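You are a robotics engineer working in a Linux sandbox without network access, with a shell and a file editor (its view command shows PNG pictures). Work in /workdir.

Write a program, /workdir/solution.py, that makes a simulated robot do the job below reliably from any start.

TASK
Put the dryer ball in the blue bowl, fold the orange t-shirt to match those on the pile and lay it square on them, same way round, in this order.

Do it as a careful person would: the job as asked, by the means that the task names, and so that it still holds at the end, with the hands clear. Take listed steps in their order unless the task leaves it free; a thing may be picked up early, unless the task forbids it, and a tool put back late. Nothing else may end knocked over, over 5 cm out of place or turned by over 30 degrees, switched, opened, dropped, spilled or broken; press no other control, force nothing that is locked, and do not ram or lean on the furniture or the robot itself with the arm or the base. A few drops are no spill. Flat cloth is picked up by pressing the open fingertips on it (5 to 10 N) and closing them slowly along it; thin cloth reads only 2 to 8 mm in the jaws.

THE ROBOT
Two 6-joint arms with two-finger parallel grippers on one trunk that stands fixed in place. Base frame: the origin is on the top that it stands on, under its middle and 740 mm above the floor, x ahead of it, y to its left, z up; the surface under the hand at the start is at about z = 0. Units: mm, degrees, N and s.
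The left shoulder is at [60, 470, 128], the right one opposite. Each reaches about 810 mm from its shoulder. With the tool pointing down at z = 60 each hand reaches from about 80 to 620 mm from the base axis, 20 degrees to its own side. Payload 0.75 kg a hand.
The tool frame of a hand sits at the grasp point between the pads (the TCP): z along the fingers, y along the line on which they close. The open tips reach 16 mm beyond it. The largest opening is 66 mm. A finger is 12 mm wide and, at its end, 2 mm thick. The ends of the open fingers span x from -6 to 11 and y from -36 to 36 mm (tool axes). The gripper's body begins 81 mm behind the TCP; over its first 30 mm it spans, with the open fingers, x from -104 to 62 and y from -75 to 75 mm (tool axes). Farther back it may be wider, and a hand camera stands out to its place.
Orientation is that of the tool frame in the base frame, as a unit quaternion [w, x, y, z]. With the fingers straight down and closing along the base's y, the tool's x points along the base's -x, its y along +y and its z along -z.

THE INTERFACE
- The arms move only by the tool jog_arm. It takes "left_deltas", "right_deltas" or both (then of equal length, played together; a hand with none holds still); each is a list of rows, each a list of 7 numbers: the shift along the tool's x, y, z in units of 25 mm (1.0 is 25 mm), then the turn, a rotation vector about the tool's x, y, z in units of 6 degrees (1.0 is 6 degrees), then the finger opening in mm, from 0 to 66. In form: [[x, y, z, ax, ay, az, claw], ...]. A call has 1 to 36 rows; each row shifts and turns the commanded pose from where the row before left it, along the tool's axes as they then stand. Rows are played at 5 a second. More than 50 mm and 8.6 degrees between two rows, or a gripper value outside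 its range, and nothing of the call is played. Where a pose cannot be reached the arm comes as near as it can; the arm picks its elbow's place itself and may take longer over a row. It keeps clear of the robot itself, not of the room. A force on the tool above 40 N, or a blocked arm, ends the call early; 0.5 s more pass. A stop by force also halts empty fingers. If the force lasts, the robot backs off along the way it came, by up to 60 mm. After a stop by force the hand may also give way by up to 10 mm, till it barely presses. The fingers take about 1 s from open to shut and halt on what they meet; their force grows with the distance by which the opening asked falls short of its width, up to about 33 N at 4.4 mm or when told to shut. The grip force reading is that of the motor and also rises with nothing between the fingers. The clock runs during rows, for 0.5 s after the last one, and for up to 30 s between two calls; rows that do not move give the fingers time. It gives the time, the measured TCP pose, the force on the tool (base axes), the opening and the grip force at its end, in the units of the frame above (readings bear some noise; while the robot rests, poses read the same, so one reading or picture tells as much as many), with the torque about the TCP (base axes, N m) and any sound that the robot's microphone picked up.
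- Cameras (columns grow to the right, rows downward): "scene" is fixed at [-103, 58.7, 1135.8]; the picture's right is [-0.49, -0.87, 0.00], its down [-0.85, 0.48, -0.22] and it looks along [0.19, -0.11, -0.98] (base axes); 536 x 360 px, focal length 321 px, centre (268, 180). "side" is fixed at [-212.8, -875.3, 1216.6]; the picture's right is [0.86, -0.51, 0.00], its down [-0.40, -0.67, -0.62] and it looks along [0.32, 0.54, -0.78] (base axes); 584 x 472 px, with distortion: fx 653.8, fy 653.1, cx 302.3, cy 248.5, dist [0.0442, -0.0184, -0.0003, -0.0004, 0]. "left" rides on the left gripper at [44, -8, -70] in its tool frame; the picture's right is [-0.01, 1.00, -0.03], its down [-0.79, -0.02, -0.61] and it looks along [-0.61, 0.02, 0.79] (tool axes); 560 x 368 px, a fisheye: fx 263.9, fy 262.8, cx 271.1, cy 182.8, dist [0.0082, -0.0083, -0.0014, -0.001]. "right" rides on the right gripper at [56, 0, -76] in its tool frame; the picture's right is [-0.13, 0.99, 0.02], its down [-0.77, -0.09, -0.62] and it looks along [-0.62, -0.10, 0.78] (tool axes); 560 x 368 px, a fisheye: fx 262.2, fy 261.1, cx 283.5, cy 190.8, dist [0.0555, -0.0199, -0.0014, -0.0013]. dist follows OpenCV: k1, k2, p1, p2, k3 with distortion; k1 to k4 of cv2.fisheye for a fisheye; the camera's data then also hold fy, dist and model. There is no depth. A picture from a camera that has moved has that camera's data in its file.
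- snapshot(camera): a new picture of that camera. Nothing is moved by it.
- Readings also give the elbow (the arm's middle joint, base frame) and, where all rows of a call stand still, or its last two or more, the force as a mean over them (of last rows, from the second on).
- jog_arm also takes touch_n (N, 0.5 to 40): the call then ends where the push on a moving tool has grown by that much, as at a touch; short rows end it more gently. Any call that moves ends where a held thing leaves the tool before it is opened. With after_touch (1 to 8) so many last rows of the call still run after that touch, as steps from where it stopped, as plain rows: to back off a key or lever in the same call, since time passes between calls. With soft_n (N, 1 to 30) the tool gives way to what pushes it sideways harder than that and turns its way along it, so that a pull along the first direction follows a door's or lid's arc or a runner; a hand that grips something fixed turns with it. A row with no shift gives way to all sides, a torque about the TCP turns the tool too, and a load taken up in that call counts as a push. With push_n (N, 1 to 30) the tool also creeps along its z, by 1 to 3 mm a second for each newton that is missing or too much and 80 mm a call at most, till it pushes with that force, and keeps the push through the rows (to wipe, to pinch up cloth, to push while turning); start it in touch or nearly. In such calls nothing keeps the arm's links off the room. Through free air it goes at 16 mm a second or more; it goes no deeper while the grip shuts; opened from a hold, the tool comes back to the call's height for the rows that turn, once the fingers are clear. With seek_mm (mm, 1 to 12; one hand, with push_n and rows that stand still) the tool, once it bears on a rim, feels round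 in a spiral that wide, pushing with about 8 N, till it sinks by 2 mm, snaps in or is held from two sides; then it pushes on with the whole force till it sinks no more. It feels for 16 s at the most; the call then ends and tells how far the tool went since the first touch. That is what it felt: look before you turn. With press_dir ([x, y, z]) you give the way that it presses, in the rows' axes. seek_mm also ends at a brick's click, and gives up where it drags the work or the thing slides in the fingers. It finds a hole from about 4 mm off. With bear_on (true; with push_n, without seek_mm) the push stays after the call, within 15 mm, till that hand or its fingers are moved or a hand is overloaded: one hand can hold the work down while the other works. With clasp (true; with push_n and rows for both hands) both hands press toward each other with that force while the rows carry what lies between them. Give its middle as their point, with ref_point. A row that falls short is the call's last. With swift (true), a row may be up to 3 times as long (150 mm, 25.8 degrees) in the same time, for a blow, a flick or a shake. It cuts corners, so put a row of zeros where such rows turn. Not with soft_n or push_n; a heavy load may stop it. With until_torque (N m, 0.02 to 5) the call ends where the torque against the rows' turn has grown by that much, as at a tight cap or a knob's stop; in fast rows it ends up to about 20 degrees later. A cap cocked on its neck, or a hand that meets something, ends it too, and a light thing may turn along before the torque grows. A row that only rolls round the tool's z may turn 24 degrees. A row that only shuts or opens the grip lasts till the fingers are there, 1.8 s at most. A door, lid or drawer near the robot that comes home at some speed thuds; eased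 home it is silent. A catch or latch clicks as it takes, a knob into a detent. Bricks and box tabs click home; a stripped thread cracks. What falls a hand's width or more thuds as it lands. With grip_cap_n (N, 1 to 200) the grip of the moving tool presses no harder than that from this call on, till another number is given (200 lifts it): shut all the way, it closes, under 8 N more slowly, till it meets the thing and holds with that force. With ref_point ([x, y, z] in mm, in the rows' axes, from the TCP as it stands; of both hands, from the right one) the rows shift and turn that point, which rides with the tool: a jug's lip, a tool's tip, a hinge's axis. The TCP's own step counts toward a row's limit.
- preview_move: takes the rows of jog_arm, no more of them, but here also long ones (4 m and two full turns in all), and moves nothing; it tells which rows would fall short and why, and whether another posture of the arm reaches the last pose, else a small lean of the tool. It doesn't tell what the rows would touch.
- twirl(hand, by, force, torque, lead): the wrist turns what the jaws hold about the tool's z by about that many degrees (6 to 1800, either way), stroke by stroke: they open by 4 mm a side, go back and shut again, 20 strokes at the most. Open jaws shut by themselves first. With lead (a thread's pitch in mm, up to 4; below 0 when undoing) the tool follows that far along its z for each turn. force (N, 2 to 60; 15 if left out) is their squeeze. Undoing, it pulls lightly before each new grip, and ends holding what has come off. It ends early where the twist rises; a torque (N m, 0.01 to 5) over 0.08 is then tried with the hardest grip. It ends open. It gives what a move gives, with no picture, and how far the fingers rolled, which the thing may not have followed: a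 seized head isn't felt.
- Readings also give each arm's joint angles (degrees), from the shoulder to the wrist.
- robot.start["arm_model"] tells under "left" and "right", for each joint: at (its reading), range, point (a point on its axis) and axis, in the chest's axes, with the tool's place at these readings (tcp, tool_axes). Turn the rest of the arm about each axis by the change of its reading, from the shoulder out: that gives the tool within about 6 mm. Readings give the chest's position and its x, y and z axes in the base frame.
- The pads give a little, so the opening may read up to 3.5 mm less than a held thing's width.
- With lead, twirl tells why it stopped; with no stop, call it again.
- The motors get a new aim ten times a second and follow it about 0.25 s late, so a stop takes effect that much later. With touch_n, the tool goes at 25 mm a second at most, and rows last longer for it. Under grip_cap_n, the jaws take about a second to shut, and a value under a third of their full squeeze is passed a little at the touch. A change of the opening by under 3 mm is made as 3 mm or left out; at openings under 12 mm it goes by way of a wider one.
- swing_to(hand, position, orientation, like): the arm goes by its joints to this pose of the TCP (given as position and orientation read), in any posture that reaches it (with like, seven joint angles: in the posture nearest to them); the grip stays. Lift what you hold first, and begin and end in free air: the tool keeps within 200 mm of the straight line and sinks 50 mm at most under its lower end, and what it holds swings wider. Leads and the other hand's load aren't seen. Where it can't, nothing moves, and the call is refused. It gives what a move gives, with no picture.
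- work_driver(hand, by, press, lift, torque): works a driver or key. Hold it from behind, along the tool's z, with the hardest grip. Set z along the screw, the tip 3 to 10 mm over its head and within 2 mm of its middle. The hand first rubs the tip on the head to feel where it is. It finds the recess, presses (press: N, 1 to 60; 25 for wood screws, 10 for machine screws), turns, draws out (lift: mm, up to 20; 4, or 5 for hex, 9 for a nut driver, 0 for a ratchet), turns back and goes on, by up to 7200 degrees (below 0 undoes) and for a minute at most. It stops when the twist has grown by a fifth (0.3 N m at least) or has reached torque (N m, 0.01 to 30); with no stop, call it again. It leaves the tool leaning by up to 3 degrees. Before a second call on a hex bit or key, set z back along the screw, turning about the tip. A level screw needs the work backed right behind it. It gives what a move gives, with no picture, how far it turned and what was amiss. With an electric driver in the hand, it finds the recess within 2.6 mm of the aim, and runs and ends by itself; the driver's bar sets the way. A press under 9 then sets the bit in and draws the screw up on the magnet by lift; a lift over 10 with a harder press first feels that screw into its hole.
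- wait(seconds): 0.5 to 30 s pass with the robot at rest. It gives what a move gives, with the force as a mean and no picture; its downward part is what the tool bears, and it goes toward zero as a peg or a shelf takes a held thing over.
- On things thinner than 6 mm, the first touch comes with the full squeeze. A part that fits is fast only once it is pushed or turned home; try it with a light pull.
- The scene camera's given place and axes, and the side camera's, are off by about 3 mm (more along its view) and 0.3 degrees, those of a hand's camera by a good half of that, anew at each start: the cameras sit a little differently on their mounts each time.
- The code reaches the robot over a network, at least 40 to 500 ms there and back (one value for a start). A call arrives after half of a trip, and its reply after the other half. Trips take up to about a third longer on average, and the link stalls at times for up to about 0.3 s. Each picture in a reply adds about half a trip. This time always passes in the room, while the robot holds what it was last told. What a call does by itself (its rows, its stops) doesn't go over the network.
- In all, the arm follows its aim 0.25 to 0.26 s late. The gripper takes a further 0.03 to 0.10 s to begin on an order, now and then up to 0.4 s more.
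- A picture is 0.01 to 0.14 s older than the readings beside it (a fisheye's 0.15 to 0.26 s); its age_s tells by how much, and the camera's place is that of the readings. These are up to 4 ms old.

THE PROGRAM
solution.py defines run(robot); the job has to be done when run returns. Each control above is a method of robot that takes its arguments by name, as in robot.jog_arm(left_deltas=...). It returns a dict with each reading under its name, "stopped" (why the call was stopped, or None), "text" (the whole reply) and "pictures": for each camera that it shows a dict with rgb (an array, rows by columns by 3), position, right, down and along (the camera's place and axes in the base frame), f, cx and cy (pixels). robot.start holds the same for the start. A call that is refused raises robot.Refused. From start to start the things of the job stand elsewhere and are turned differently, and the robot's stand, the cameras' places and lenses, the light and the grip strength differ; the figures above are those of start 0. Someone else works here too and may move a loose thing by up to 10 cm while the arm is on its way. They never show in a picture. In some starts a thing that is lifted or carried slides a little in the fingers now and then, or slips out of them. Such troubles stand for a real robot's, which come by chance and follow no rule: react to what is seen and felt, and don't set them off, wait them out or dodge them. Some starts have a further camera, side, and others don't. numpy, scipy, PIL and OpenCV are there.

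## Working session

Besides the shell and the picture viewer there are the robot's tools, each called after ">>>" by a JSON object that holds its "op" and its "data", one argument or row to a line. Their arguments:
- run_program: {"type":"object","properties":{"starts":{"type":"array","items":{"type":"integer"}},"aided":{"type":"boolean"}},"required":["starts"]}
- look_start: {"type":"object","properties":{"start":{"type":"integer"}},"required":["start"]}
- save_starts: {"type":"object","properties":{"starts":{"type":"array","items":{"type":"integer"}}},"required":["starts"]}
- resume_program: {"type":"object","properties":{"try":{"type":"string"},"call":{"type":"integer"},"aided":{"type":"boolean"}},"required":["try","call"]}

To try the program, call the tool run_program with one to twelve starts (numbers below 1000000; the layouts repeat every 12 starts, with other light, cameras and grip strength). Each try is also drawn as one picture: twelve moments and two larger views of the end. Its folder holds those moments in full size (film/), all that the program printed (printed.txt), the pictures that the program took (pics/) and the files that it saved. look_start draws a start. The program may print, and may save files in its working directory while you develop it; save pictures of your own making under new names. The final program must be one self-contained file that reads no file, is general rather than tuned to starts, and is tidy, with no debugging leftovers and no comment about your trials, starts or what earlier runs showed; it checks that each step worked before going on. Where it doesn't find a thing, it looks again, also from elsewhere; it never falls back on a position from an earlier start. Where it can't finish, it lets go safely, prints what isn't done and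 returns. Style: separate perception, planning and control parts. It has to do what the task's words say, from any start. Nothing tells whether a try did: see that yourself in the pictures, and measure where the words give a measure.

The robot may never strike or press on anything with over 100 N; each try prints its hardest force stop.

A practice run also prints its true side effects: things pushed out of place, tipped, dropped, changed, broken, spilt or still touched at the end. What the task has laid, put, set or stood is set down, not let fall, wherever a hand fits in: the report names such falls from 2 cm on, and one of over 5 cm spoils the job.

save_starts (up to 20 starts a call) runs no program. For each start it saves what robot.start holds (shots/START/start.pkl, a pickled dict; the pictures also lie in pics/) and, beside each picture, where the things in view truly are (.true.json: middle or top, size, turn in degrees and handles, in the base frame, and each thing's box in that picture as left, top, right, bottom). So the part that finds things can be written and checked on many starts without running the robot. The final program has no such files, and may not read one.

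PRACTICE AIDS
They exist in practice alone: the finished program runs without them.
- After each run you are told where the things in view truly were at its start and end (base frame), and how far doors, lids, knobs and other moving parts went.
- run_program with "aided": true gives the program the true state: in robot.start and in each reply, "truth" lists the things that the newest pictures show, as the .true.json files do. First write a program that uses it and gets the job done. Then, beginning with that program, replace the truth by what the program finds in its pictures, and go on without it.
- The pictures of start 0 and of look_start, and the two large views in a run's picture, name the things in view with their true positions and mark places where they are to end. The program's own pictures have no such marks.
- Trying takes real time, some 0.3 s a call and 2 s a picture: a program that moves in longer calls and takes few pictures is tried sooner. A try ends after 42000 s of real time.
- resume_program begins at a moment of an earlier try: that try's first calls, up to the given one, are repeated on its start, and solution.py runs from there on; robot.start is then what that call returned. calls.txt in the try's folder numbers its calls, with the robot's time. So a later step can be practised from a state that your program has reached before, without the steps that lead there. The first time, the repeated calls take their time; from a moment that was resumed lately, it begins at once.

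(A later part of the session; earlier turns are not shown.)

```bash
cd /workdir; cat src/3_planning.py
```

```text
# ======================================================================================
# Planning
# ======================================================================================

WIDE_OPEN = 66.0
TRAVEL_HEIGHT = 110.0
SLIDE_RADIUS = 300.0
HEM_LINE = TRUNK_RADIUS + 27
HEM_GRIP, HEM_SHORT = 25.0, 32.0
# How far the hanging parcel swings on to the left when it is carried to the pile.
SWING = 12.0
V = dict(hem=1, inner=48)

Waypoint = namedtuple("Waypoint", "tip turn opening speed", defaults=(None, None, None, 220.0))
# For each hand, the waypoints on which its fingers close along a surface, and those that follow.
Handling = namedtuple("Handling", "grips paths")

# Half of a spread t-shirt's outline, from the middle of its hem to the middle of its neck.
SHIRT_SHAPE = np.array([(0, 0), (0, 168), (70, 168), (265, 160), (268, 195), (352, 225), (405, 140), (420, 60),
                        (408, 0)], float)
# Outer points of the gripper's body, in tool axes from the fingertips.
GRIPPER_BODY = np.array([(-104, 0, -97), (-50, 0, -97), (0, 75, -97), (0, -75, -97), (62, 0, -97)], float)


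def nearest_hand(point):
    return min(HANDS, key=lambda hand: reach(hand, point))


def yaw_closing_along(hand, point, direction, roll=0.0):
    """Of the two yaws that close the fingers along a bearing, the one nearer to a wrist roll."""
    wanted = reach_bearing(hand, point) + roll
    return wanted + wrapped(direction - 90 - wanted, 180)


def clears_trunk(hand, tip, turn, opening):
    """Whether fingertips, gripper and forearm keep clear of the trunk, which thins upward."""
    fingertips = tip + turn.apply([(0, side * opening / 2, 0) for side in (1, -1)])
    forearm = np.linspace(*Posture(hand, tip, turn).pivots[2:4], 12)
    return all(np.linalg.norm(points[:, :2], axis=1).min() > least for points, least in (
        (fingertips, TRUNK_RADIUS + 20), (tip + turn.apply(GRIPPER_BODY), TRUNK_RADIUS), (forearm, 40)))


def standing_turn(hand, spot, closing, least_lean=0, opening=36.0):
    """A turn with both fingertips on the table, closing as nearly along a bearing as reach allows."""
    def awkwardness(option):
        side, skew, lean = option
        return abs(skew) + 0.7 * lean + 0.03 * abs(wrapped(closing + side - reach_bearing(hand, spot)))

    sides = [side for side in (90, -90) if not least_lean or heading(closing + side)[1] * SIDE[hand] < 0]
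    tip = at_height(spot, 0)
    beyond = tip + at_height(12 * heading(reach_bearing(hand, spot)), 0)
    for side, skew, lean in sorted(product(sides, range(-60, 61, 5), range(least_lean, 43, 2)),
                                   key=awkwardness):
        turn = tool(closing + side + skew, lean, closing + side + skew)
        if Posture(hand, beyond, turn).feasible() and clears_trunk(hand, tip, turn, opening):
            return turn
    raise Setback(f"the {hand} hand cannot stand at {np.round(spot[:2])}")


def share_out(things, places):
    """Give one of two things to each hand, so that the arms do not cross."""
    def effort(hands):
        return sum(reach(hand, place) ** 2 for hand, place in zip(hands, places))
    return dict(zip(min((HANDS, HANDS[::-1]), key=effort), things))


def parked(hand):
    tip = SHOULDER[hand] + [280, 30 * SIDE[hand], 70]
    return Waypoint(tip, tool(reach_bearing(hand, tip)))


def viewpoint(hand, point):
    """A high pose from which the hand's camera looks down on a point, clear of the fingers."""
    yaw = 90 * round((reach_bearing(hand, point) + 120 * SIDE[hand]) / 90)
    turn = tool(yaw, 20, yaw + 180)
    for height in range(470, 290, -20):
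        tip = at_height(point + 18 * heading(yaw), height) + turn.apply([-50.0, 0.0, 88.0])
        if Posture(hand, tip, turn).stretch < 580:
            break
    return Waypoint(tip, turn, WIDE_OPEN)


def route(hand, start, goal, height=TRAVEL_HEIGHT):
    """Up, across and down again; in front of the trunk, and without winding the wrist up."""
    first, last = (at_height(end.tip, max(end.tip[2], height)) for end in (start, goal))
    middle = (first + last) / 2
    if first[1] * last[1] < 0:
        middle[0] = max(middle[0], 170)
    roll = np.mean([wrapped(yaw_of(end.turn) - reach_bearing(hand, end.tip)) for end in (start, goal)])
    return [Waypoint(first, speed=goal.speed),
            Waypoint(middle, tool(reach_bearing(hand, middle) + roll), goal.opening, goal.speed),
            goal._replace(tip=last), goal._replace(speed=min(goal.speed, 170))]


class Room:
    """The free room on the table."""

    def __init__(self, edge, bowl, pile):
        self.edge, self.bowl, self.pile = edge, bowl, pile
        self.things = [bowl, Box(pile.frame, pile.length + 16, pile.width + 16),
                       Round(np.zeros(2), TRUNK_RADIUS), *ARM_FEET]

    def with_pile(self, pile):
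        return Room(self.edge, self.bowl, pile)

    def clearance(self, points):
        """The distance to the nearest thing that stands on the table; negative inside it."""
        return np.min([thing.distance(points) for thing in self.things], axis=0)

    def overhang(self, points):
        return self.edge.to_local(points)[..., 0]

    def free_spot(self, shirt, *others):
        """A bare spot that both hands reach."""
        free = np.minimum.reduce([self.clearance(GRID), -self.overhang(GRID) - 20, GRID[..., 0] - 60,
                                  CELL * ndimage.distance_transform_edt(~shirt.mask),
                                  *(thing.distance(GRID) for thing in others)])
        stretch = np.maximum(*(reach(hand, GRID) for hand in HANDS))
        merit = np.minimum(free, 65) - 0.02 * stretch - 0.4 * np.maximum(stretch - 570, 0)
        return GRID[np.unravel_index(np.argmax(merit), merit.shape)]

    def lane(self, x):
        """The free stretch across the table, as its lowest and highest y, at a distance ahead."""
        ys = np.arange(-300.0, 301.0, 4.0)
        points = level_points(x + np.arange(-50, 51, 25), ys, 0)[..., :2]
        free = ys[largest(self.clearance(points).min(axis=0) > 10)]
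        return free[0], free[-1]

    def crowding(self, place):
        """How badly a shirt that is spread along a frame is hemmed in."""
        half = np.concatenate([np.linspace(a, b, 5) for a, b in zip(SHIRT_SHAPE[1:], SHIRT_SHAPE[2:])])
        shape = place.to_world(np.concatenate([half, half * [1, -1]]))
        return np.sum(np.maximum(24 - self.clearance(shape), 0) ** 2)

    def folding_place(self):
        """Where the spread shirt fits best: a frame from its hem, by the trunk, to its neck."""
        def cost(place):
            return (self.crowding(place) + 3 * (place.angle - self.edge.angle / 2) ** 2
                    + 0.15 * place.origin[1] ** 2 + 0.3 * max(place.point(290, 0)[1], 0) ** 2)

        return min((Frame((HEM_LINE, y), angle) for y in range(-40, 61, 4) for angle in range(-7, 8)), key=cost)

    def slide_for_room(self):
        """How far the pile has to slide aside, so that the shirt can be spread."""
        def cost(distance):
            room = self.with_pile(slid(self.pile, 0, distance))
            if distance and room.pile.distance(ARM_FEET[0].corners()).min() < 20:
                return np.inf
            return room.crowding(room.folding_place()) + 1500 * (distance > 0) + 3 * distance

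        return min(takewhile(lambda distance: cost(distance) < np.inf, range(0, 161, 20)), key=cost)


def face_grip(spot, turn, opening):
    """Both fingers gather the cloth toward a spot."""
    return [Waypoint(at_height(spot, 0), turn, width) for width in np.linspace(opening, 0, 5)]


def edge_grip(held, outward, span, turn):
    """One finger stays on the cloth; the other comes from beyond its edge and sweeps that up."""
    return [Waypoint(at_height(held[:2] + width / 2 * heading(outward), 0), turn, width)
            for width in np.linspace(min(span, WIDE_OPEN), 0, 5)]


def plough_grip(held, inward, span, yaw, thickness):
    """One finger pins several layers down; the other, kept lower, ploughs their edge up to it."""
    opening = min(np.hypot(span, thickness), WIDE_OPEN)
    least_tilt = np.degrees(np.arcsin(thickness / opening))
    grip = []
    for share in np.linspace(0, 1, 9):
        width, tilt = opening * (1 - share), least_tilt + (23 - least_tilt) * share
        back, up = heading(tilt) * width / 2
        tip = at_height(held + (min(20 * share, 5) - back) * heading(inward), up)
        grip.append(Waypoint(tip, tool(yaw, tilt, inward), width))
    return grip


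def side_grips(shirt, frame, thickness):
    """Grips on both sides of the parcel, abreast of a frame, as deep as the hands have room for."""
    along, across = frame.to_local(shirt.outline.points).T
    grips = {}
    for hand, side in SIDE.items():
        edge = (side * across[np.abs(along) < 8]).max()
        held = np.clip(edge - 36, 46, V['inner'])
        log('plough', edge, held)
        grips[hand] = plough_grip(frame.to_world((0, side * held)), frame.angle - 90 * side,
                                  max(edge + 4 - held, 30), frame.angle, thickness)
    return grips


def taut(grips, frame, pull):
    """How far to the left of a frame each hand must be to pull the cloth between the grips taut."""
    return {hand: frame.to_local(grip[-1].tip)[1] + pull * SIDE[hand] for hand, grip in grips.items()}


def rolled(hand, ahead, roll, lean):
    """A hand that points inward from its side of a bearing, rolled over about its fingers."""
    return tool(ahead - roll * SIDE[hand], lean, ahead - 90 * SIDE[hand])


def fullest_roll(hand, tip, ahead, lean):
    """How far the wrist lets such a hand roll over."""
    return max((roll for roll in range(90, 161, 5)
                if 0 < SIDE[hand] * Posture(hand, tip, rolled(hand, ahead, roll, lean)).roll < 164), default=90)


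def stretching(shirt, deeper, room):
    """Hold a heap up by its sleeves, then draw it on to the table toward the robot."""
    cuffs = find_sleeves(shirt.outline)
    centre = np.mean([cuff.origin for cuff in cuffs], axis=0)
    low, high = room.lane(150)
    middle = np.clip((max(low, room.lane(340)[0]) + min(high, room.lane(340)[1])) / 2, -60, 60)
    grips, paths = {}, {}
    for hand, cuff in share_out(cuffs, [cuff.origin for cuff in cuffs]).items():
        spot = cuff.to_world((-28 - deeper, 0))
        yaw = yaw_closing_along(hand, spot, cuff.angle + 90, -50)
        grips[hand] = face_grip(spot, tool(yaw), 50.0)
        wide = middle + (215 - deeper) * SIDE[hand]
        end = np.clip(wide, low + 25, high - 25)
        turn = tool(yaw + np.clip(wrapped(-90 - yaw), -35, 35), 20, -70 * SIDE[hand])
        paths[hand] = [Waypoint(at_height(centre + 1.2 * (spot - centre), 150))]
        paths[hand] += [Waypoint(np.array(tip, float), turn) for tip in (
            (330, wide, 340), (440, wide, 320), (380, wide, 180), (230, (wide + end) / 2, 105),
            (160, end, 65), (150, end, 15))]
    return Handling(grips, paths)


def spreading(shirt, deeper, body, room):
    """Lift the shirt by its hem, let it down beyond the table's edge and draw it in over that."""
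    hem, place = (fit_body(shirt.outline) or body).frame, room.folding_place()
    grips, paths = {}, {}
    for hand in HANDS:
        side = SIDE[hand] * np.sign(hem.across[1])
        corner = Frame(find_corner(shirt, hem, side * hem.across - hem.along).origin, hem.angle)
        held, outward = corner.point(15 + deeper, -(16 + deeper) * side), hem.angle + 145 * side
        grips[hand] = edge_grip(held, outward, shirt.extent(held, outward) + 8, tool(outward + 90 * side, 10, outward + 90 * side))
    half = np.linalg.norm(grips["left"][-1].tip - grips["right"][-1].tip) / 2
    brink = -room.overhang(place.origin)
    for hand, grip in grips.items():
        inward = place.angle - 90 * SIDE[hand]
        paths[hand] = [Waypoint(grip[-1].tip + at_height(60 * hem.along, 200))]
        paths[hand] += [Waypoint(place.point(along, half * SIDE[hand], z), swung(lean, place.angle) * tool(inward, 18, inward))
                        for along, z, lean in ((brink - 90, 470, 0), (brink + 30, 455, 0), (brink + 30, 250, 0),
                                               (brink - 40, 95, 10), (80, 55, 20), (16 + deeper, 30, 20), (8 + deeper, 11, 20))]
    return Handling(grips, paths)


def flattening(body):
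    """Strokes outward along the hem, which take the ridges out of the shirt's back."""
    frame, strokes = body.frame, {}
    for hand, side in SIDE.items():
        inward = frame.angle - 90 * side
        strokes[hand] = [Waypoint(frame.point(along, side * (body.width / 2 - inset), CLOTH_LEVEL),
                                  swung(10, frame.angle) * tool(inward, 20, inward), 0.0, 40)
                         for along, inset in ((24, 40), (20, 12))]
    return strokes


def setting_down(holds, room):
    """Lay cloth that the hands are left with down the length of the folding place."""
    if max(hold.tip[2] for hold in holds.values()) < 50:
        return {hand: [hold] for hand, hold in holds.items()}
    place = room.folding_place()
    middle = np.mean([hold.tip for hold in holds.values()], axis=0)
    height = max(middle[2], 300)
    return {hand: [Waypoint(at_height(hold.tip, height))]
            + [Waypoint(place.point(along, 0, z) + at_height(hold.tip - middle, 0))
               for along, z in ((380, height), (300, 120), (150, 20))]
            for hand, hold in holds.items()}


def arch(start, end, rise, first_turn, last_turn):
    """The path on which an edge of cloth is turned over."""
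    spin = (last_turn * first_turn.inv()).as_rotvec()
    path = []
    for angle in range(30, 181, 30):
        cos, sin = heading(angle)
        tip = start + (end - start) * (1 - cos) / 2 + rise * np.linalg.norm(end - start) / 2 * sin * UP
        turn = Rotation.from_rotvec(np.clip((angle - 30) / 130, 0, 1) * spin) * first_turn
        path.append(Waypoint(tip, turn, speed=130))
    return path


def sleeve_fold(shirt, deeper, body, hand, room):
    """Lay a hand's sleeve over the back, and with it the upper part of that side."""
    frame, side = body.frame, SIDE[hand]
    spots = GRID[CELL * ndimage.distance_transform_edt(shirt.mask) >= 22 + deeper]
    along, out = (frame.to_local(spots) * [1, side]).T
    skews, merits = (0, 15, 30, 45), []
    for skew in skews:
        outward = heading(frame.angle + side * (90 - skew))
        fits = (room.overhang(spots + (34 + deeper) * outward) < -16) & np.all(
            [room.clearance(spots + (distance + deeper) * outward) > 19 for distance in (0, 28, 53)], axis=0)
        merits.append(np.where(fits, out - ((along - 335) / 12) ** 2 - 0.3 * skew, -np.inf))
    row, best = np.unravel_index(np.argmax(merits), np.shape(merits))
    held, skew = at_height(spots[best], 4), side * skews[row]
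    outward = frame.angle + 90 * side
    doubled = np.interp(out[best] + shirt.extent(held, outward) - body.width / 2, (35, 65), (1, 0))
    end = frame.point(along[best] + 12 * doubled, side * (room.pile.width - 7 - 12 * doubled - out[best]), 22)
    grip = edge_grip(held, outward - skew, 36 + deeper, tool(frame.angle - skew, -6 * doubled, outward - skew))
    log('sleeve', hand, int(along[best]), int(out[best]), skew, round(doubled, 1))
    last_turn = swung(25, outward) * tool(frame.angle + skew)
    return Handling({hand: grip}, {hand: arch(held, end, 0.85, grip[0].turn, last_turn)})


def corner_fold(shirt, deeper, body, hand, room):
    """Lay over the corner of the hem that a folded sleeve has left outside."""
    frame, side = body.frame, SIDE[hand]
    corner = find_corner(shirt, frame, side * frame.across - 0.35 * frame.along)
    held, outward = corner.point(-26 - deeper, 0), corner.angle - 22 * side
    grip = edge_grip(held, outward, shirt.extent(held, outward) + 13, tool(outward - 90 * side))
    end = frame.point(18 + 0.7 * deeper, side * (room.pile.width - 1 + 0.7 * deeper - body.width / 2), 17)
    for back in range(0, 70, 5):
        turn = tool(frame.angle - 22 * side, 35, frame.angle + side * (90 + back))
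        if clears_trunk(hand, end - [12, 0, 0], turn, 24):
            break
    log('corner', corner, back)
    return Handling({hand: grip}, {hand: arch(held + 4 * UP, end, 1.15, grip[0].turn, turn)})


def drawing_in(shirt, deeper, body):
    """Lift the strip's hem so high that its collar comes in from beyond the table's edge."""
    strip = box_around(shirt.mask, body.frame.angle)
    frame, grips = strip.frame, {}
    along, across = frame.to_local(shirt.outline.points).T
    for hand, side in SIDE.items():
        out = (side * across[np.abs(along + strip.length / 2 - 30) < 10]).max() - 21
        held = frame.point(along[np.abs(side * across - out) < 7].min() + HEM_GRIP + deeper, side * out)
        for skew in range(20, 91, 10):
            outward, yaw = frame.angle + side * (180 - skew), frame.angle + side * (90 - skew)
            grips[hand] = edge_grip(held, outward, shirt.extent(held, outward) + 8, tool(yaw, 14, yaw + 180))
            if clears_trunk(hand, *grips[hand][0][:3]):
                break
        log('skew', skew)
    return Handling(grips, {hand: [Waypoint(grip[-1].tip + at_height(15 * frame.along, 205), speed=130)]
                            for hand, grip in grips.items()})


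def half_fold(grips, collar):
    """Lay the lifted hem over to just short of a frame at the collar's end."""
    paths = {}
    for hand, across in taut(grips, collar, 2).items():
        upright = tool(collar.angle + 80 * SIDE[hand], 14, collar.angle - 90 * SIDE[hand])
        paths[hand] = [Waypoint(collar.point(-HEM_GRIP - HEM_SHORT - back, across, z),
                                swung(lean, collar.angle + 180) * upright, speed=120)
                       for back, z, lean in ((185, 172, 5), (92, 155, 20), (25, 104, 35), (0, 30, 40))]
    return paths


def lifting(shirt, deeper, parcel, hang):
    """Lift the parcel, which lies face down, near its collar end till it stands on its fold."""
    parcel = box_around(shirt.mask, parcel.frame.angle)
    held = parcel.frame.moved(hang - parcel.length / 2)
    grips = side_grips(shirt, held, 9 + deeper / 6)
    return Handling(grips, {
        hand: [Waypoint(held.point(-back * hang, across, up * hang), rolled(hand, held.angle, roll, lean), speed=140)
               for back, up, roll, lean in ((0.2, 0.55, 45, 45), (0.7, 1, 85, 55))]
        for hand, across in taut(grips, held, 20).items()})


def laying_on(fold, hand, hang, beyond):
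    """The path on which a hanging parcel is laid on the pile, somewhat beyond the place for its fold."""
    end = fold.point(-hang, 0, PILE_TOP + 18)
    lean = np.interp(reach(hand, end), (100, 250), (0, 38))
    roll = fullest_roll(hand, end, fold.angle, lean) - 90
    path = [Waypoint(fold.point(beyond - 90, -SWING, PILE_TOP + hang + 30),
                     rolled(hand, fold.angle, 90 + 0.8 * roll, 55), speed=100)]
    for back, up in ((0, 1.06), (0.3, 0.76), (0.66, 0.44), (0.88, 0.2), (1, 0.12)):
        turn = rolled(hand, fold.angle, 90 + max(back, 0.8) * roll, 55 + back * (lean - 55))
        path.append(Waypoint(fold.point(beyond - back * hang, -SWING * (1 - back), PILE_TOP + 4 + up * hang), turn, speed=110))
    return path + [Waypoint(end, turn, speed=50)]


def stacking(holds, parcel, hang, pile, beyond):
    """Carry the lifted parcel over to the pile and lay it down face up."""
    fold, paths = pile.frame.moved(parcel.length / 2 + 5, 5), {}
    half = np.linalg.norm(holds["left"].tip - holds["right"].tip) / 2
    for hand, hold in holds.items():
        paths[hand] = [hold._replace(tip=at_height(hold.tip, PILE_TOP + hang + 30)),
                       *laying_on(fold.moved(0, half * SIDE[hand]), hand, hang, beyond)]
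    return paths


def smoothing(holds):
    """Strokes outward from between where the hands let go, which take the slack out of the collar."""
    left, right = (holds[hand].tip for hand in HANDS)
    frame = Frame((left + right) / 2, bearing(left - right) - 90)
    # The stretched right arm keeps its hold best, so its stroke ends where the cloth is to stay.
    return {hand: [Waypoint(frame.point(*point, STACK_LEVEL - 4), holds[hand].turn, 0.0, 40) for point in points]
            for hand, points in (("left", [(0, 45), (0, 75)]), ("right", [(0, -47), (3, -68)]))}


def misfit(parcel, place):
    """How far the parcel's corners are, at most, from where they belong."""
    return np.linalg.norm(parcel.corners() - parcel._replace(frame=place).corners(), axis=1).max()


def shifting(parcel, place, z):
    """Strokes on two opposite corners of the parcel, which shift it to a place."""
    strokes = {}
    for hand, side in SIDE.items():
        start, end = (frame.point(58 * side, 54 * side, z - 4) for frame in (parcel.frame, place))
        turn = tool(reach_bearing(hand, start))
        strokes[hand] = [Waypoint(tip, turn, 0.0, 40) for tip in (start, end + 4 * unit(end - start))]
    return strokes


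def slid(pile, first, last):
    """The pile after it has slid from one distance to another along its track.

    The track leads straight to the left of the pile's own place, and in a curve to its right.
    """
    def on_track(distance):
        arm = Frame((-SLIDE_RADIUS, 0), np.degrees(min(distance, 0) / SLIDE_RADIUS))
        return Frame(arm.point(SLIDE_RADIUS, max(distance, 0)), arm.angle)

    start, end = on_track(first), on_track(last)
    return pile._replace(frame=Frame(pile.frame.to_world(start.to_local(end.origin)),
                                     pile.frame.angle + end.angle - start.angle))


def reach_beyond(pile, parcel, hang, reaches):
    """How far beyond its place on the pile the right hand can take the parcel."""
    fold = pile.frame.moved(parcel.length / 2 + 5, -52)
    return next((beyond for beyond in range(40, -1, -2)
                 if all(reaches(step.tip + [4, 4, 0], step.turn)
                        for step in laying_on(fold, "right", hang, beyond)[:3])), -1)


def slide_for_reach(pile, distance, parcel, hang, reaches):
    """Where on its track the right hand reaches the pile with ease."""
    for goal in np.arange(distance, -181, -5):
        if reach_beyond(slid(pile, distance, goal), parcel, hang, reaches) >= 36:
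            return goal - 13
    raise Setback("the pile is too far from the right hand")


def making_way(parcel, hang, room):
    """A place for the parcel that leaves the hands room on both its sides."""
    left, right = room.clearance([parcel.frame.point(hang - parcel.length / 2, side * parcel.width / 2)
                                  for side in (1, -1)])
    log('way', left, right)
    return parcel.frame.moved(0, -np.clip(min(70 - left, (right - left) / 2), 0, 80))


def sliding(pile, first, last):
    """The path on which the left hand's open fingertips slide the pile by its lowest shirt.

    Close to the arm's foot the hand tips outward, and its fingers stand closer to stay level.
    """
    side = np.sign(last - first)
    for tipping in range(1, 40, 2):
        path = []
        for share, gap, z, speed in ((0, 42, 45, 220), (0, 24, 12, 70), *((k / 3, -2 * k, 12, 50) for k in range(4)),
                                     (1, 35, 20, 90)):
            frame = slid(pile, first, first + share * (last - first)).frame
            ahead = frame.angle + 90 * side
            path.append(Waypoint(frame.point(22, -side * (pile.width / 2 + 9 + gap), z),
                                 swung(-tipping, frame.angle) * tool(ahead, 28, ahead),
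                                 min(WIDE_OPEN, 400 / tipping), speed))
        if all(reach("left", Posture("left", step.tip, step.turn).pivots[3]) > 200 for step in path):
            break
    return path
```

```bash
cd /workdir; cat src/4_control.py
```

```text
# ======================================================================================
# Control
# ======================================================================================

ROWS_PER_SECOND, ROWS_PER_CALL = 5, 36
SHIFT_UNIT, TURN_UNIT = 25.0, 6.0
LONGEST_SHIFT, LONGEST_TURN = 46.0, 8.3
JOINT_FRICTION = 11.0


class Slip(Setback):
    """What the fingers held has left them."""


class Arm:
    """What is known of one arm: its last command, its readings and its calibration."""

    def __init__(self, hand, reply):
        self.hand = hand
        self.calibration = Calibration(hand)
        self.read(reply)
        self.adopt_reading()
        self.opening = min(self.width, WIDE_OPEN)

    def read(self, reply):
        w, x, y, z = reply[self.hand + "_orientation"]
        turn = Rotation.from_quat([x, y, z, w])
        self.reading = np.array(reply[self.hand + "_position"]) + turn.apply(TCP_TO_TIP), turn
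        self.force = np.array(reply[self.hand + "_ft_force"], float)
        self.width = float(reply[self.hand + "_grip_width"])

    def adopt_reading(self):
        self.command = self.reading

    @property
    def tip(self):
        return self.calibration.corrected(*self.reading)[0]

    @property
    def goal(self):
        return Waypoint(*self.calibration.corrected(*self.command), self.opening)

    @property
    def holds(self):
        return self.opening < 1 and self.width > 0.7

    @property
    def lag(self):
        """How far sideways the fingertips have come to rest from their command."""
        return np.clip((self.reading[0] - self.command[0])[:2], -6, 6)

    @property
    def stiffness(self):
        """Newtons for each mm by which the fingertips are commanded into the table."""
        return float(np.clip(1.2 * (510 / reach(self.hand, self.tip)) ** 2.5, 0.5, 4.0))

    def command_for(self, tip, turn):
        """The pose to command for a true one, leaned as the reach demands; None if out of reach."""
        outward = reach_bearing(self.hand, tip)
        for lean in sorted(range(-40, 100, 2), key=abs):
            command = self.calibration.corrected(tip, swung(lean, outward) * turn, -1)
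            if Posture(self.hand, *command).feasible():
                return command
        return None

    def rows_needed(self, command, speed, swift):
        shift = np.linalg.norm(command[0] - self.command[0])
        turn = np.degrees((self.command[1].inv() * command[1]).magnitude())
        fewest = max(shift / LONGEST_SHIFT, turn / LONGEST_TURN) / (2 if swift else 1)
        return int(np.ceil(max(shift * ROWS_PER_SECOND / speed, fewest, 1)))

    def rows_to(self, command, opening, count):
        """Rows that lead evenly to a new command, which then counts as given."""
        (tip, turn), first_opening = self.command, self.opening
        stride = (command[0] - tip) / count
        spin = (turn.inv() * command[1]).as_rotvec(degrees=True) / count
        step = Rotation.from_rotvec(spin, degrees=True)
        rows = []
        for width in np.linspace(first_opening, opening, count + 1)[1:]:
            shift = turn.inv().apply(stride) + TCP_TO_TIP - step.apply(TCP_TO_TIP)
            rows.append(np.r_[shift / SHIFT_UNIT, spin / TURN_UNIT, width].tolist())
            turn = turn * step
        self.command, self.opening = command, opening
        return rows


class Rig:
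    """The robot's two arms and its cameras."""

    def __init__(self, robot):
        self.robot = robot
        self.arms = {hand: Arm(hand, robot.start) for hand in HANDS}

    def picture(self, camera, outline=None, z=CLOTH_LEVEL, spread=2.5):
        """A new picture. A hand camera first calibrates its arm on the shirt's outline, if given."""
        picture = Picture(self.robot.snapshot(camera=camera)["pictures"][camera])
        arm = self.arms.get(camera)
        if arm and outline:
            arm.calibration.observe_outline(*arm.reading, picture.position, shirt_edge_rays(picture),
                                            outline, z, spread)
        if arm:
            picture.displace(*arm.calibration.error(*arm.reading))
        return picture

    def travel(self, goals, height=TRAVEL_HEIGHT):
        self.move({hand: route(hand, self.arms[hand].goal, goal, height)
                   for hand, goal in goals.items()})

    def park(self):
        goals = {hand: parked(hand) for hand, arm in self.arms.items()
                 if np.linalg.norm(arm.tip - parked(hand).tip) > 30}
        if goals:
            self.travel(goals)

    def move(self, paths, **options):
        """Lead the hands through their waypoints, in step with each other."""
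        rows = {hand: [] for hand in paths}
        legs = {hand: self._legs(hand, path) for hand, path in paths.items()}
        for index in range(max(map(len, legs.values()))):
            leg = {hand: own[min(index, len(own) - 1)] for hand, own in legs.items()}
            count = max(self.arms[hand].rows_needed(command, speed, options.get("swift"))
                        for hand, (command, _, speed) in leg.items())
            for hand, (command, opening, _) in leg.items():
                rows[hand] += self.arms[hand].rows_to(command, opening, count)
        self._play(rows, options)

    def _legs(self, hand, path):
        arm = self.arms[hand]
        last, legs = arm.goal, []
        for waypoint in path:
            last = Waypoint(*(old if new is None else new for old, new in zip(last, waypoint)))
            command = arm.command_for(last.tip, last.turn)
            if command is None:
                raise Setback(f"the {hand} hand cannot reach {np.round(last.tip)}")
            legs.append((command, last.opening, last.speed))
        return legs

    def _play(self, rows, options):
        for first in range(0, max(map(len, rows.values())), ROWS_PER_CALL):
            part = {hand + "_deltas": own[first:first + ROWS_PER_CALL] for hand, own in rows.items()}
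            try:
                reply = self.robot.jog_arm(**part, **options)
            except self.robot.Refused as refusal:
                reply = dict(self.robot.wait(seconds=0.5), stopped=str(refusal))
            for arm in self.arms.values():
                arm.read(reply)
            if reply["stopped"] or "out of reach" in reply["text"]:
                for hand in rows:
                    self.arms[hand].adopt_reading()
                reason = reply["stopped"] or "out of reach"
                raise (Slip if "left the tool" in reason else Setback)(f"a move was cut short ({reason})")

    def press(self, spots, force):
        """Lower the fingertips to spots on a surface, whose height is roughly known, till they bear."""
        paths = {}
        for hand, spot in spots.items():
            arm = self.arms[hand]
            aim = spot[:2] - arm.lag
            paths[hand] = [Waypoint(at_height(aim, arm.goal.tip[2] - 4), speed=60),
                           Waypoint(at_height(aim, spot[2] + 12), speed=120),
                           Waypoint(at_height(aim, spot[2] - force / arm.stiffness), speed=50)]
        for _ in range(12):
            self.move(paths)
            paths = {}
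            for hand in spots:
                arm = self.arms[hand]
                lack = force - arm.force[2]
                if not -7 < lack < 2.5:
                    deeper = lack / arm.stiffness + 1.5 * (lack > 0)
                    paths[hand] = [Waypoint(arm.goal.tip - deeper * UP)]
            if not paths:
                return
        raise Setback("the fingertips did not come to rest on the surface")

    def feel_table(self, hand, spot, turn):
        """Touch the bare table gently, to learn its height for this arm."""
        arm = self.arms[hand]
        self.travel({hand: Waypoint(at_height(spot, 26), turn, 14.0)})
        idle = arm.force[2]
        lowest = turn.apply(list(product((-6, 6), (-9, 9), [0])))[:, 2].min()
        for z in np.arange(14.0 - lowest, -40.0, -min(4.0, 8 / arm.stiffness)):
            self.move({hand: [Waypoint(at_height(spot, z), speed=50)]})
            if arm.force[2] > idle + 6:
                log('felt', arm.tip[2], -lowest)
                return arm.calibration.observe_height(*arm.reading, -lowest)
        raise Setback("the table was not felt")

    def pinch(self, grips, force):
        """Press the open fingertips on the cloth and close them slowly along it."""
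        self.press({hand: grip[0].tip + UP for hand, grip in grips.items()}, force)
        pressed = {hand: self.arms[hand].goal.tip - grip[0].tip for hand, grip in grips.items()}
        for _ in range(5):
            try:
                return self.move({hand: [step._replace(tip=step.tip + pressed[hand])
                                         for step in grip[1:] + 2 * grip[-1:]
                                         if step.opening <= self.arms[hand].width]
                                  for hand, grip in grips.items()})
            except Slip:
                continue  # A ridge of cloth may pop out while the rest is being gathered.
        raise Setback("the fingers could not be shut on the cloth")

    def stroke(self, strokes, force=7.5):
        """Press the shut fingertips on a surface and draw them along it."""
        height = max(start.tip[2] for start, _ in strokes.values()) + 62
        above = {hand: Waypoint(at_height(start.tip, height), start.turn, 0.0)
                 for hand, (start, _) in strokes.items()}
        if all(np.linalg.norm(goal.tip - self.arms[hand].tip) < 90 for hand, goal in above.items()):
            self.move({hand: [goal._replace(speed=120)] for hand, goal in above.items()})
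        else:
            self.travel(above)
        self.press({hand: start.tip for hand, (start, _) in strokes.items()}, force)
        self.move({hand: [end._replace(tip=self.arms[hand].goal.tip + end.tip - start.tip)]
                   for hand, (start, end) in strokes.items()})
        self.move({hand: [Waypoint(at_height(self.arms[hand].tip, height), speed=120)] for hand in strokes})

    def let_go(self, hands):
        """Open the fingers just enough, so that they do not plough the cloth, and draw them off."""
        self.move({hand: [Waypoint(opening=24.0)] for hand in hands})
        paths = {}
        for hand in hands:
            tip, turn, *_ = self.arms[hand].goal
            eased = tip + JOINT_FRICTION / self.arms[hand].stiffness * UP
            paths[hand] = [Waypoint(eased)] + [Waypoint(eased + rise * UP - 25 * turn.apply(UP), speed=100)
                                               for rise in (15, 35)]
        self.move(paths)
```

```bash
cd /workdir; cat src/2_perception.py
```

```text
# ======================================================================================
# Perception
# ======================================================================================

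CELL = 2.0
GRID_ORIGIN = np.array([-240.0, -620.0])
GRID = GRID_ORIGIN + CELL * np.moveaxis(np.indices((430, 620)), 0, -1)
CLOTH_LEVEL, PARCEL_LEVEL, BOWL_RIM, PILE_TOP = 4.0, 14.0, 40.0, 60.0
STACK_LEVEL = PILE_TOP + PARCEL_LEVEL

Outline = namedtuple("Outline", "points normals")
Body = namedtuple("Body", "frame width match")


def sampled(image, pixels):
    pixels = pixels.astype(np.float32)
    return cv2.remap(image, pixels[..., 0], pixels[..., 1], cv2.INTER_LINEAR)


def level_points(xs, ys, z):
    x, y = np.meshgrid(xs, ys, indexing="ij")
    return np.dstack([x, y, np.full(x.shape, z)]).astype(float)


def balanced(picture):
    """The image relative to the table's colour: that of the pale, grey spots between the arms."""
    pixels = picture.project(level_points(range(-150, 440, 10), range(-520, 520, 10), 0))
    colours = sampled(picture.rgb, pixels)[picture.shows(pixels)]
    colours = colours[np.ptp(colours, axis=1) < 0.3 * colours.max(axis=1)]
    if len(colours) < 10:
        return picture.rgb / 190
    light = colours.sum(axis=1)
    return picture.rgb / np.median(colours[light > 0.7 * np.percentile(light, 97)], axis=0)


def from_above(picture, z):
    """The picture redrawn on the grid for things at height z, and the cells that it shows."""
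    pixels = picture.project(np.dstack([GRID, np.full(GRID.shape[:2], z)]))
    return sampled(balanced(picture), pixels), picture.shows(pixels)


def pale(colours, least):
    return (colours.min(axis=-1) > least) & (np.ptp(colours, axis=-1) < 0.22 * colours.max(axis=-1))


def deep_blue(colours):
    red, green, blue = np.moveaxis(colours, -1, 0)
    return (blue > 1.35 * red + 0.05) & (blue > 1.2 * green) & (blue > 0.35)


def teal(colours):
    red, green, blue = np.moveaxis(colours, -1, 0)
    return (green > 1.3 * red + 0.05) & (blue > 1.2 * red) & (blue < 1.3 * green)


def orange(colours):
    """Where the colours are at least half way from the table's to the shirt's."""
    red, green, blue = np.moveaxis(colours, -1, 0)
    warmth = (red - blue) / (red + 0.05)
    core = (warmth > 0.33) & (red > 1.1 * green) & (red > 0.6)
    level = np.median(warmth[core]) if core.sum() > 50 else 0.6
    return (warmth > 0.5 * level) & (red > green) & (red > 0.25)


def largest(mask):
    labels, count = ndimage.label(mask)
    return labels == 1 + np.argmax(np.bincount(labels.ravel())[1:]) if count else mask


def border(mask, smoothing=1.5):
    """The outer border of a mask's largest part as (row, column), with its outward normals."""
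    contours, _ = cv2.findContours(mask.astype(np.uint8), cv2.RETR_EXTERNAL, cv2.CHAIN_APPROX_NONE)
    cells = max(contours, key=cv2.contourArea)[:, 0, ::-1].astype(float)
    tangents = ndimage.gaussian_filter1d(cells, 2.5 * smoothing, axis=0, order=1, mode="wrap")
    normals = tangents[:, ::-1] * [1, -1]
    normals /= np.maximum(np.linalg.norm(normals, axis=1, keepdims=True), 1e-9)
    cells = ndimage.gaussian_filter1d(cells, smoothing, axis=0, mode="wrap")
    return Outline(cells + 0.5 * normals, normals)


def outline_of(mask):
    cells, normals = border(mask)
    return Outline(GRID_ORIGIN + CELL * cells, normals)


def area(mask):
    return mask.sum() * CELL**2


def whole_patch(mask, seen, least_area):
    """The largest patch of a mask with its holes filled, unless it is small or partly unseen."""
    patch = ndimage.binary_fill_holes(largest(ndimage.binary_opening(mask & seen, iterations=2)))
    cut_off = (ndimage.binary_dilation(patch, iterations=2) & ~seen).any()
    return None if cut_off or area(patch) < least_area else patch


def box_around(mask, toward):
    """The rectangle that a mask's straight edges follow, its length roughly toward a bearing."""
    points, normals = outline_of(mask)
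    facing = np.degrees(np.arctan2(normals[:, 1], normals[:, 0]))
    angle = cv2.minAreaRect(points.astype(np.float32))[2]
    for _ in range(3):
        misses = wrapped(facing - angle, 90)
        angle += np.average(misses, weights=np.exp(-(misses / 14) ** 2))
    frame = Frame((0, 0), toward + wrapped(angle - toward, 90))
    low, high = np.percentile(frame.to_local(points), [2, 98], axis=0)
    return Box(Frame(frame.to_world((low + high) / 2), frame.angle), *(high - low))


def ball_rims(picture, image, centres, radius, step):
    """The image's values, every step degrees, round the outlines of balls at these centres."""
    sight = centres - picture.position
    first = np.cross(sight, [0.0, 1.0, 0.0])
    first, second = (v / np.linalg.norm(v, axis=1, keepdims=True)
                     for v in (first, np.cross(sight, first)))
    cos, sin = heading(np.arange(0, 360, step))[..., None]
    spokes = cos * first[:, None] + sin * second[:, None]
    return sampled(image, picture.project(centres[:, None] + radius * spokes))


def contrast(first, second):
    """The squared difference between colours, in which tint counts for more than brightness."""
    step = first - second
    return np.sum(step**2, axis=-1) + 12 * (step[..., 0] - step[..., 2]) ** 2


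def roundness(picture, colours, centres, radius, band, step):
    """The share of each ball's outline that shows as an edge between pale colours."""
    inner, rim, outer, beyond = (ball_rims(picture, colours, centres, radius + offset, step)
                                 for offset in (-band, 0, band, 13))
    across = contrast(inner, outer)
    along = contrast(np.roll(rim, 1, axis=1), np.roll(rim, -1, axis=1))
    along *= (2.5 * band / (radius * np.radians(step))) ** 2
    edges = (across - along) / (across + along + 0.025**2)
    return np.mean(edges * (pale(inner, 0.45) & pale(outer, 0.35) & pale(beyond, 0.4)), axis=1)


def fit_ball(picture, colours, rough):
    band = max(2.0, 1.3 * np.linalg.norm(rough - picture.position) / picture.focal[0])
    near, fits = np.arange(-8, 8.1, 1.0), []
    for radius in np.arange(23.0, 31.0):
        centres = level_points(rough[0] + near, rough[1] + near, radius).reshape(-1, 3)
        scores = roundness(picture, colours, centres, radius, band, 7.5)
        fits.append((scores.max(), Round(centres[np.argmax(scores), :2], radius)))
    return max(fits, key=lambda fit: fit[0])


def find_ball(picture, expected=None):
    """The ball on the open table. Where it is expected, a fainter outline will do."""
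    colours = cv2.GaussianBlur(balanced(picture), (0, 0), 1.0)
    centres = level_points(range(-160, 480, 5), range(-560, 560, 5), 26).reshape(-1, 3)
    centres = centres[(np.abs(centres[:, 1]) < 380) | (centres[:, 0] > 160)]
    centres = centres[np.linalg.norm(centres[:, :2], axis=1) > TRUNK_RADIUS + 20]
    plain = pale(colours, 0.7).astype(np.float32)
    centres = centres[ball_rims(picture, plain, centres, 10, 45).mean(axis=1) > 0.8]
    if not len(centres):
        return None
    centres, fits = centres[np.argsort(-roundness(picture, colours, centres, 26, 3.5, 15))], []
    while len(centres) and len(fits) < 7:
        fits.append(fit_ball(picture, colours, centres[0]))
        centres = centres[np.linalg.norm(centres - centres[0], axis=1) > 11]
    score, ball = max(fits, key=lambda fit: fit[0])
    log("   ball", round(float(score), 2), ball.centre); find_ball.fits = fits
    likely = expected is not None and np.linalg.norm(ball.centre - expected) < 35
    return ball if score > (0.22 if likely else 0.42) else None


def glimpse(picture, colour, z):
    """The middle of the largest patch of a colour, even if the picture shows only part of it."""
    colours, seen = from_above(picture, z)
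    patch = largest(ndimage.binary_opening(colour(colours) & seen, iterations=2))
    return GRID[patch].mean(axis=0) if area(patch) > 1500 else None


def find_bowl(picture):
    colours, seen = from_above(picture, BOWL_RIM)
    patch = whole_patch(deep_blue(colours), seen, 4000)
    if patch is None:
        return None
    centre, radius = cv2.minEnclosingCircle(outline_of(patch).points.astype(np.float32))
    hull = cv2.contourArea(cv2.convexHull(GRID[patch].astype(np.float32)))
    return Round(np.array(centre), radius) if hull > 0.75 * np.pi * radius**2 else None


def ball_in_bowl(picture):
    """Whether the bowl holds the ball; None if the picture does not show the bowl."""
    bowl = find_bowl(picture)
    if bowl is None:
        return None
    inside = pale(from_above(picture, BOWL_RIM)[0], 0.7) & (bowl.distance(GRID) < -6)
    return area(ndimage.binary_opening(inside, iterations=3)) > 800


def find_pile(picture):
    """The pile's top shirt, with its frame pointing from the collar to the fold."""
    colours, seen = from_above(picture, PILE_TOP)
    stack = whole_patch(teal(colours), seen, 30000)
    if stack is None:
        return None
    light = colours[..., 1]
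    top = whole_patch(stack & (light > 0.75 * np.median(light[stack])), seen, 28000)
    if top is None or area(top & pale(colours, 0.7)) < 500:
        return None
    toward_print = GRID[top & pale(colours, 0.7)].mean(axis=0) - GRID[top].mean(axis=0)
    pile = box_around(top, bearing(toward_print))
    return pile if area(top) > 0.87 * pile.length * pile.width else None


def find_front_edge(picture):
    """A frame on the table's front edge, pointing outward."""
    colours = balanced(picture)
    distances, angles = np.arange(380, 600, 2), np.arange(-10, 10.1, 0.5)
    votes = np.zeros((len(angles), len(distances)))
    for row, angle in zip(votes, angles):
        points = level_points(distances, range(-500, 500, 8), 0)
        points[..., :2] = Frame((0, 0), angle).to_world(points[..., :2])
        pixels = picture.project(points)
        strip, seen = sampled(colours, pixels), picture.shows(pixels)
        step = np.abs(strip[6:] - strip[:-6]).max(axis=2)
        valid = seen[6:] & seen[:-6] & pale(strip[:-6], 0.7)
        row[3:-3] = (np.tanh(step / 0.1) * valid).sum(axis=1) / (valid.sum(axis=1) + 30)
    votes = ndimage.gaussian_filter(votes, 1.0)
    angle, distance = np.unravel_index(np.argmax(votes), votes.shape)
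    edge = Frame(distances[distance] * heading(angles[angle]), angles[angle])
    log("   edge", round(votes.max(), 2))
    return edge if votes.max() > 0.35 else None


class Shirt:
    """The orange shirt from above. Later pictures fill in what the earlier ones do not show."""

    def __init__(self, pictures, z=CLOTH_LEVEL):
        cloth, white, known = np.zeros((3, *GRID.shape[:2]), bool)
        near = (np.abs(GRID[..., 1]) < 590) & (GRID[..., 0] > -150)
        for picture in pictures:
            colours, seen = from_above(picture, z)
            fresh = seen & (colours.max(axis=2) > 0.45) & ~ndimage.binary_erosion(known, iterations=2)
            cloth |= fresh & orange(colours * near[..., None])
            white |= fresh & pale(colours, 0.85)
            known |= fresh
        cloth = largest(ndimage.binary_opening(cloth))
        self.mask = ndimage.binary_fill_holes(cloth)
        self.area = area(self.mask)
        self.printed = self.mask & white
        self.outline = outline_of(self.mask) if self.mask.any() else None
        unknown = ndimage.binary_opening(~known & ~self.mask, iterations=8)
        self.cut_off = GRID[self.mask & ndimage.binary_dilation(unknown, iterations=3)]

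    @property
    def middle(self):
        return GRID[self.mask].mean(axis=0)

    def extent(self, point, direction):
        """How far the cloth goes from a point on it toward a bearing."""
        line = point[:2] + np.outer(np.arange(600), heading(direction))
        covered = ndimage.map_coordinates(self.mask, ((line - GRID_ORIGIN) / CELL).T, order=0)
        return float(np.argmin(covered))

    def half_width(self, frame, along, side):
        return self.extent(frame.point(along, 0), frame.angle + 90 * side)

    def centre_line(self, frame, *stations):
        """A frame through the cloth's middle at two stations along another frame."""
        first, last = (frame.point(at, (self.half_width(frame, at, 1) - self.half_width(frame, at, -1)) / 2)
                       for at in stations)
        return Frame(first, bearing(last - first))

    def far_end(self, frame):
        """How far the cloth goes along a frame, within a hand's width of it."""
        along, across = frame.to_local(self.outline.points).T
        return along[np.abs(across) < 100].max()

    def bounds(self, frame):
        """The lowest and the highest coordinates of the cloth in a frame."""
        points = frame.to_local(self.outline.points)
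        return points.min(axis=0), points.max(axis=0)


def has_moved(picture, colour, z, mask):
    """Whether a thing's colour shows well outside the cells that it covered."""
    colours, seen = from_above(picture, z)
    distance = CELL * ndimage.distance_transform_edt(~mask)
    patch = largest(ndimage.binary_opening(colour(colours * (distance < 110)[..., None]) & seen))
    return area(patch & (distance > 12)) > 1000


def shirt_edge_rays(picture):
    """Rays of a hand camera to where the shirt borders on the bare table."""
    colours = cv2.GaussianBlur(balanced(picture), (0, 0), 1.0)
    cloth = ndimage.binary_opening(orange(colours), iterations=2)
    table = pale(colours, 0.55) & ~cloth
    edge = cloth & ~ndimage.binary_erosion(cloth, border_value=1)
    edge &= ndimage.binary_dilation(ndimage.binary_erosion(table, iterations=2), iterations=5)
    pixels = np.argwhere(edge)[::3, ::-1]
    return picture.rays(pixels) if len(pixels) else np.zeros((0, 3))


def fit_body(outline, widths=(265, 345), length=200):
    """The hem and the two sides next to it: a frame at the hem's middle, toward the neck."""
    steps = np.linalg.norm(outline.points - np.roll(outline.points, 1, axis=0), axis=1)
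    best = None
    for angle in np.arange(0.0, 360.0, 1.0):
        frame = Frame((0, 0), angle)
        along, across = frame.to_local(outline.points).T
        facing = frame.turned_in(outline.normals)
        hem = (facing[:, 0] < -0.85) & (along < along.min() + 40)
        if hem.sum() < 20:
            continue
        start = np.median(along[hem])
        beside = along < start + length
        sides = [beside & (sign * facing[:, 1] > 0.85) for sign in (1, -1)]
        if min(side.sum() for side in sides) < 15:
            continue
        left, right = (np.median(across[side]) for side in sides)
        if not widths[0] < left - right < widths[1]:
            continue
        stray = beside & ((across > left + 20) | (across < right - 20))
        misses = np.select([hem, *sides], [along - start, across - left, across - right], 1e3)
        matched = steps @ np.where(stray, -1.0, 1 / (1 + (misses / 10) ** 2))
        match = matched / (left - right + 2 * length)
        if best is None or match > best.match:
            best = Body(Frame(frame.point(start, (left + right) / 2), angle), left - right, match)
    return best


def find_sleeves(outline):
    """Frames at the two cuffs of a heap, pointing out of the sleeves.

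    A dropped shirt fans out between two straight flanks, and each of them ends in a sleeve.
    """
    def flank_length(angle):
        out = outline.points @ heading(angle)
        return np.sum((out > out.max() - 12) & (outline.normals @ heading(angle) > 0.9))

    lengths = {angle: flank_length(angle) for angle in range(0, 360, 4)}
    flanks = max(((angle, (angle + spread) % 360) for angle in lengths for spread in range(96, 144, 4)),
                 key=lambda pair: lengths[pair[0]] * lengths[pair[1]])
    cuffs = []
    for angle, sign in zip(flanks, (1, -1)):
        frame = Frame((0, 0), angle - 90 * sign)
        along, out = (frame.to_local(outline.points) * [1, sign]).T
        end = along[out > out.max() - 32].max()
        cuffs.append(Frame(frame.point(end, sign * (out.max() - 23)), frame.angle))
    return cuffs


def find_corner(shirt, hem, direction):
    """A frame on the hem's corner that lies farthest in a direction, pointing out of the cloth."""
    points = shirt.outline.points[hem.to_local(shirt.outline.points)[:, 0] < 110]
    corner = points[np.argmax(points @ direction)]
    cloth = GRID[shirt.mask & (np.linalg.norm(GRID - corner, axis=-1) < 45)]
    return Frame(corner, bearing(corner - cloth.mean(axis=0)))


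def lies_spread(shirt, body):
    """Whether the shirt lies flat and face down, at full length, with its hem toward the robot."""
    flat = body.match > 0.78 and shirt.area > 1.2 * body.width**2
    return flat and abs(body.frame.angle) < 15 and area(shirt.printed) < 800


def flares(shirt, body, side):
    """Whether the hem's corner lies outside the fold on one side of the shirt."""
    frame = body.frame
    corner = find_corner(shirt, frame, side * frame.across - 0.35 * frame.along)
    return side * frame.to_local(corner.origin)[1] > shirt.half_width(frame, 200, side) + 22


class Calibration:
    """Running estimate of how an arm's true place differs from its readings."""

    def __init__(self, hand):
        self.hand = hand
        self.offsets = np.zeros(9)
        spread = np.r_[np.radians([0.6, 0.5, 0.7, 2.0, 2.0, 2.0]), 7.0, 7.0, 7.0]
        self.information = np.diag(spread**-2.0)

    def error(self, tip, turn):
        """The turn about the origin and the shift that lead from a reading to the true pose."""
        return (Posture(self.hand, tip, turn).twists() @ self.offsets).reshape(2, 3)

    def corrected(self, tip, turn, sign=1):
        """The true pose for a pose as read; with sign -1, the reading for a true pose."""
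        spin, shift = sign * self.error(tip, turn)
        return tip + shift + np.cross(spin, tip), Rotation.from_rotvec(spin) * turn

    def observe_height(self, tip, turn, z, spread=1.5):
        """Take in that the fingertips, read at this pose, are truly at height z."""
        slope = np.r_[np.cross(tip, UP), UP] @ Posture(self.hand, tip, turn).twists()
        self.information += np.outer(slope, slope) / spread**2
        miss = z - tip[2] - slope @ self.offsets
        self.offsets += np.linalg.solve(self.information, slope * miss / spread**2)

    def observe_outline(self, tip, turn, eye, rays, outline, z=CLOTH_LEVEL, spread=2.5):
        """Take in that rays of the hand camera, as read, truly end on a known outline."""
        twists = Posture(self.hand, tip, turn).twists()
        tree = cKDTree(outline.points)
        rays = rays[rays[:, 2] < -0.45]
        if len(rays) < 10:
            return
        offsets = self.offsets
        for tolerance in (25, 18, 12, 8, 6, 5, 5):
            spin, shift = np.split(twists @ offsets, 2)
            origin, turned = eye + shift + np.cross(spin, eye), Rotation.from_rotvec(spin).apply(rays)
            ranges = (z - origin[2]) / turned[:, 2]
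            points = origin + turned * ranges[:, None]
            gaps, nearest = tree.query(points[:, :2])
            normals = outline.normals[nearest]
            misses = np.sum((points[:, :2] - outline.points[nearest]) * normals, axis=1)
            slant = -np.sum(normals * turned[:, :2], axis=1) / turned[:, 2]
            pull = np.column_stack([normals, slant])
            slopes = np.hstack([np.cross(points, pull), pull]) @ twists
            # Points within a few cm of each other share their error, so they count as one.
            crowd = cKDTree(points).query_ball_point(points, 25.0, return_length=True)
            weights = 1 / (crowd * spread**2 * (1 + 4 * slant**2) * (1 + (gaps / tolerance) ** 2) ** 2)
            gained = slopes.T @ (weights[:, None] * slopes)
            offsets = offsets - np.linalg.solve(
                self.information + gained,
                slopes.T @ (weights * misses) + self.information @ (offsets - self.offsets))
        log("   cal", self.hand, round(np.median(gaps), 1), np.degrees(offsets[:6]), offsets[6:])
        if np.median(gaps) < 5:
            self.offsets, self.information = offsets, self.information + gained
```

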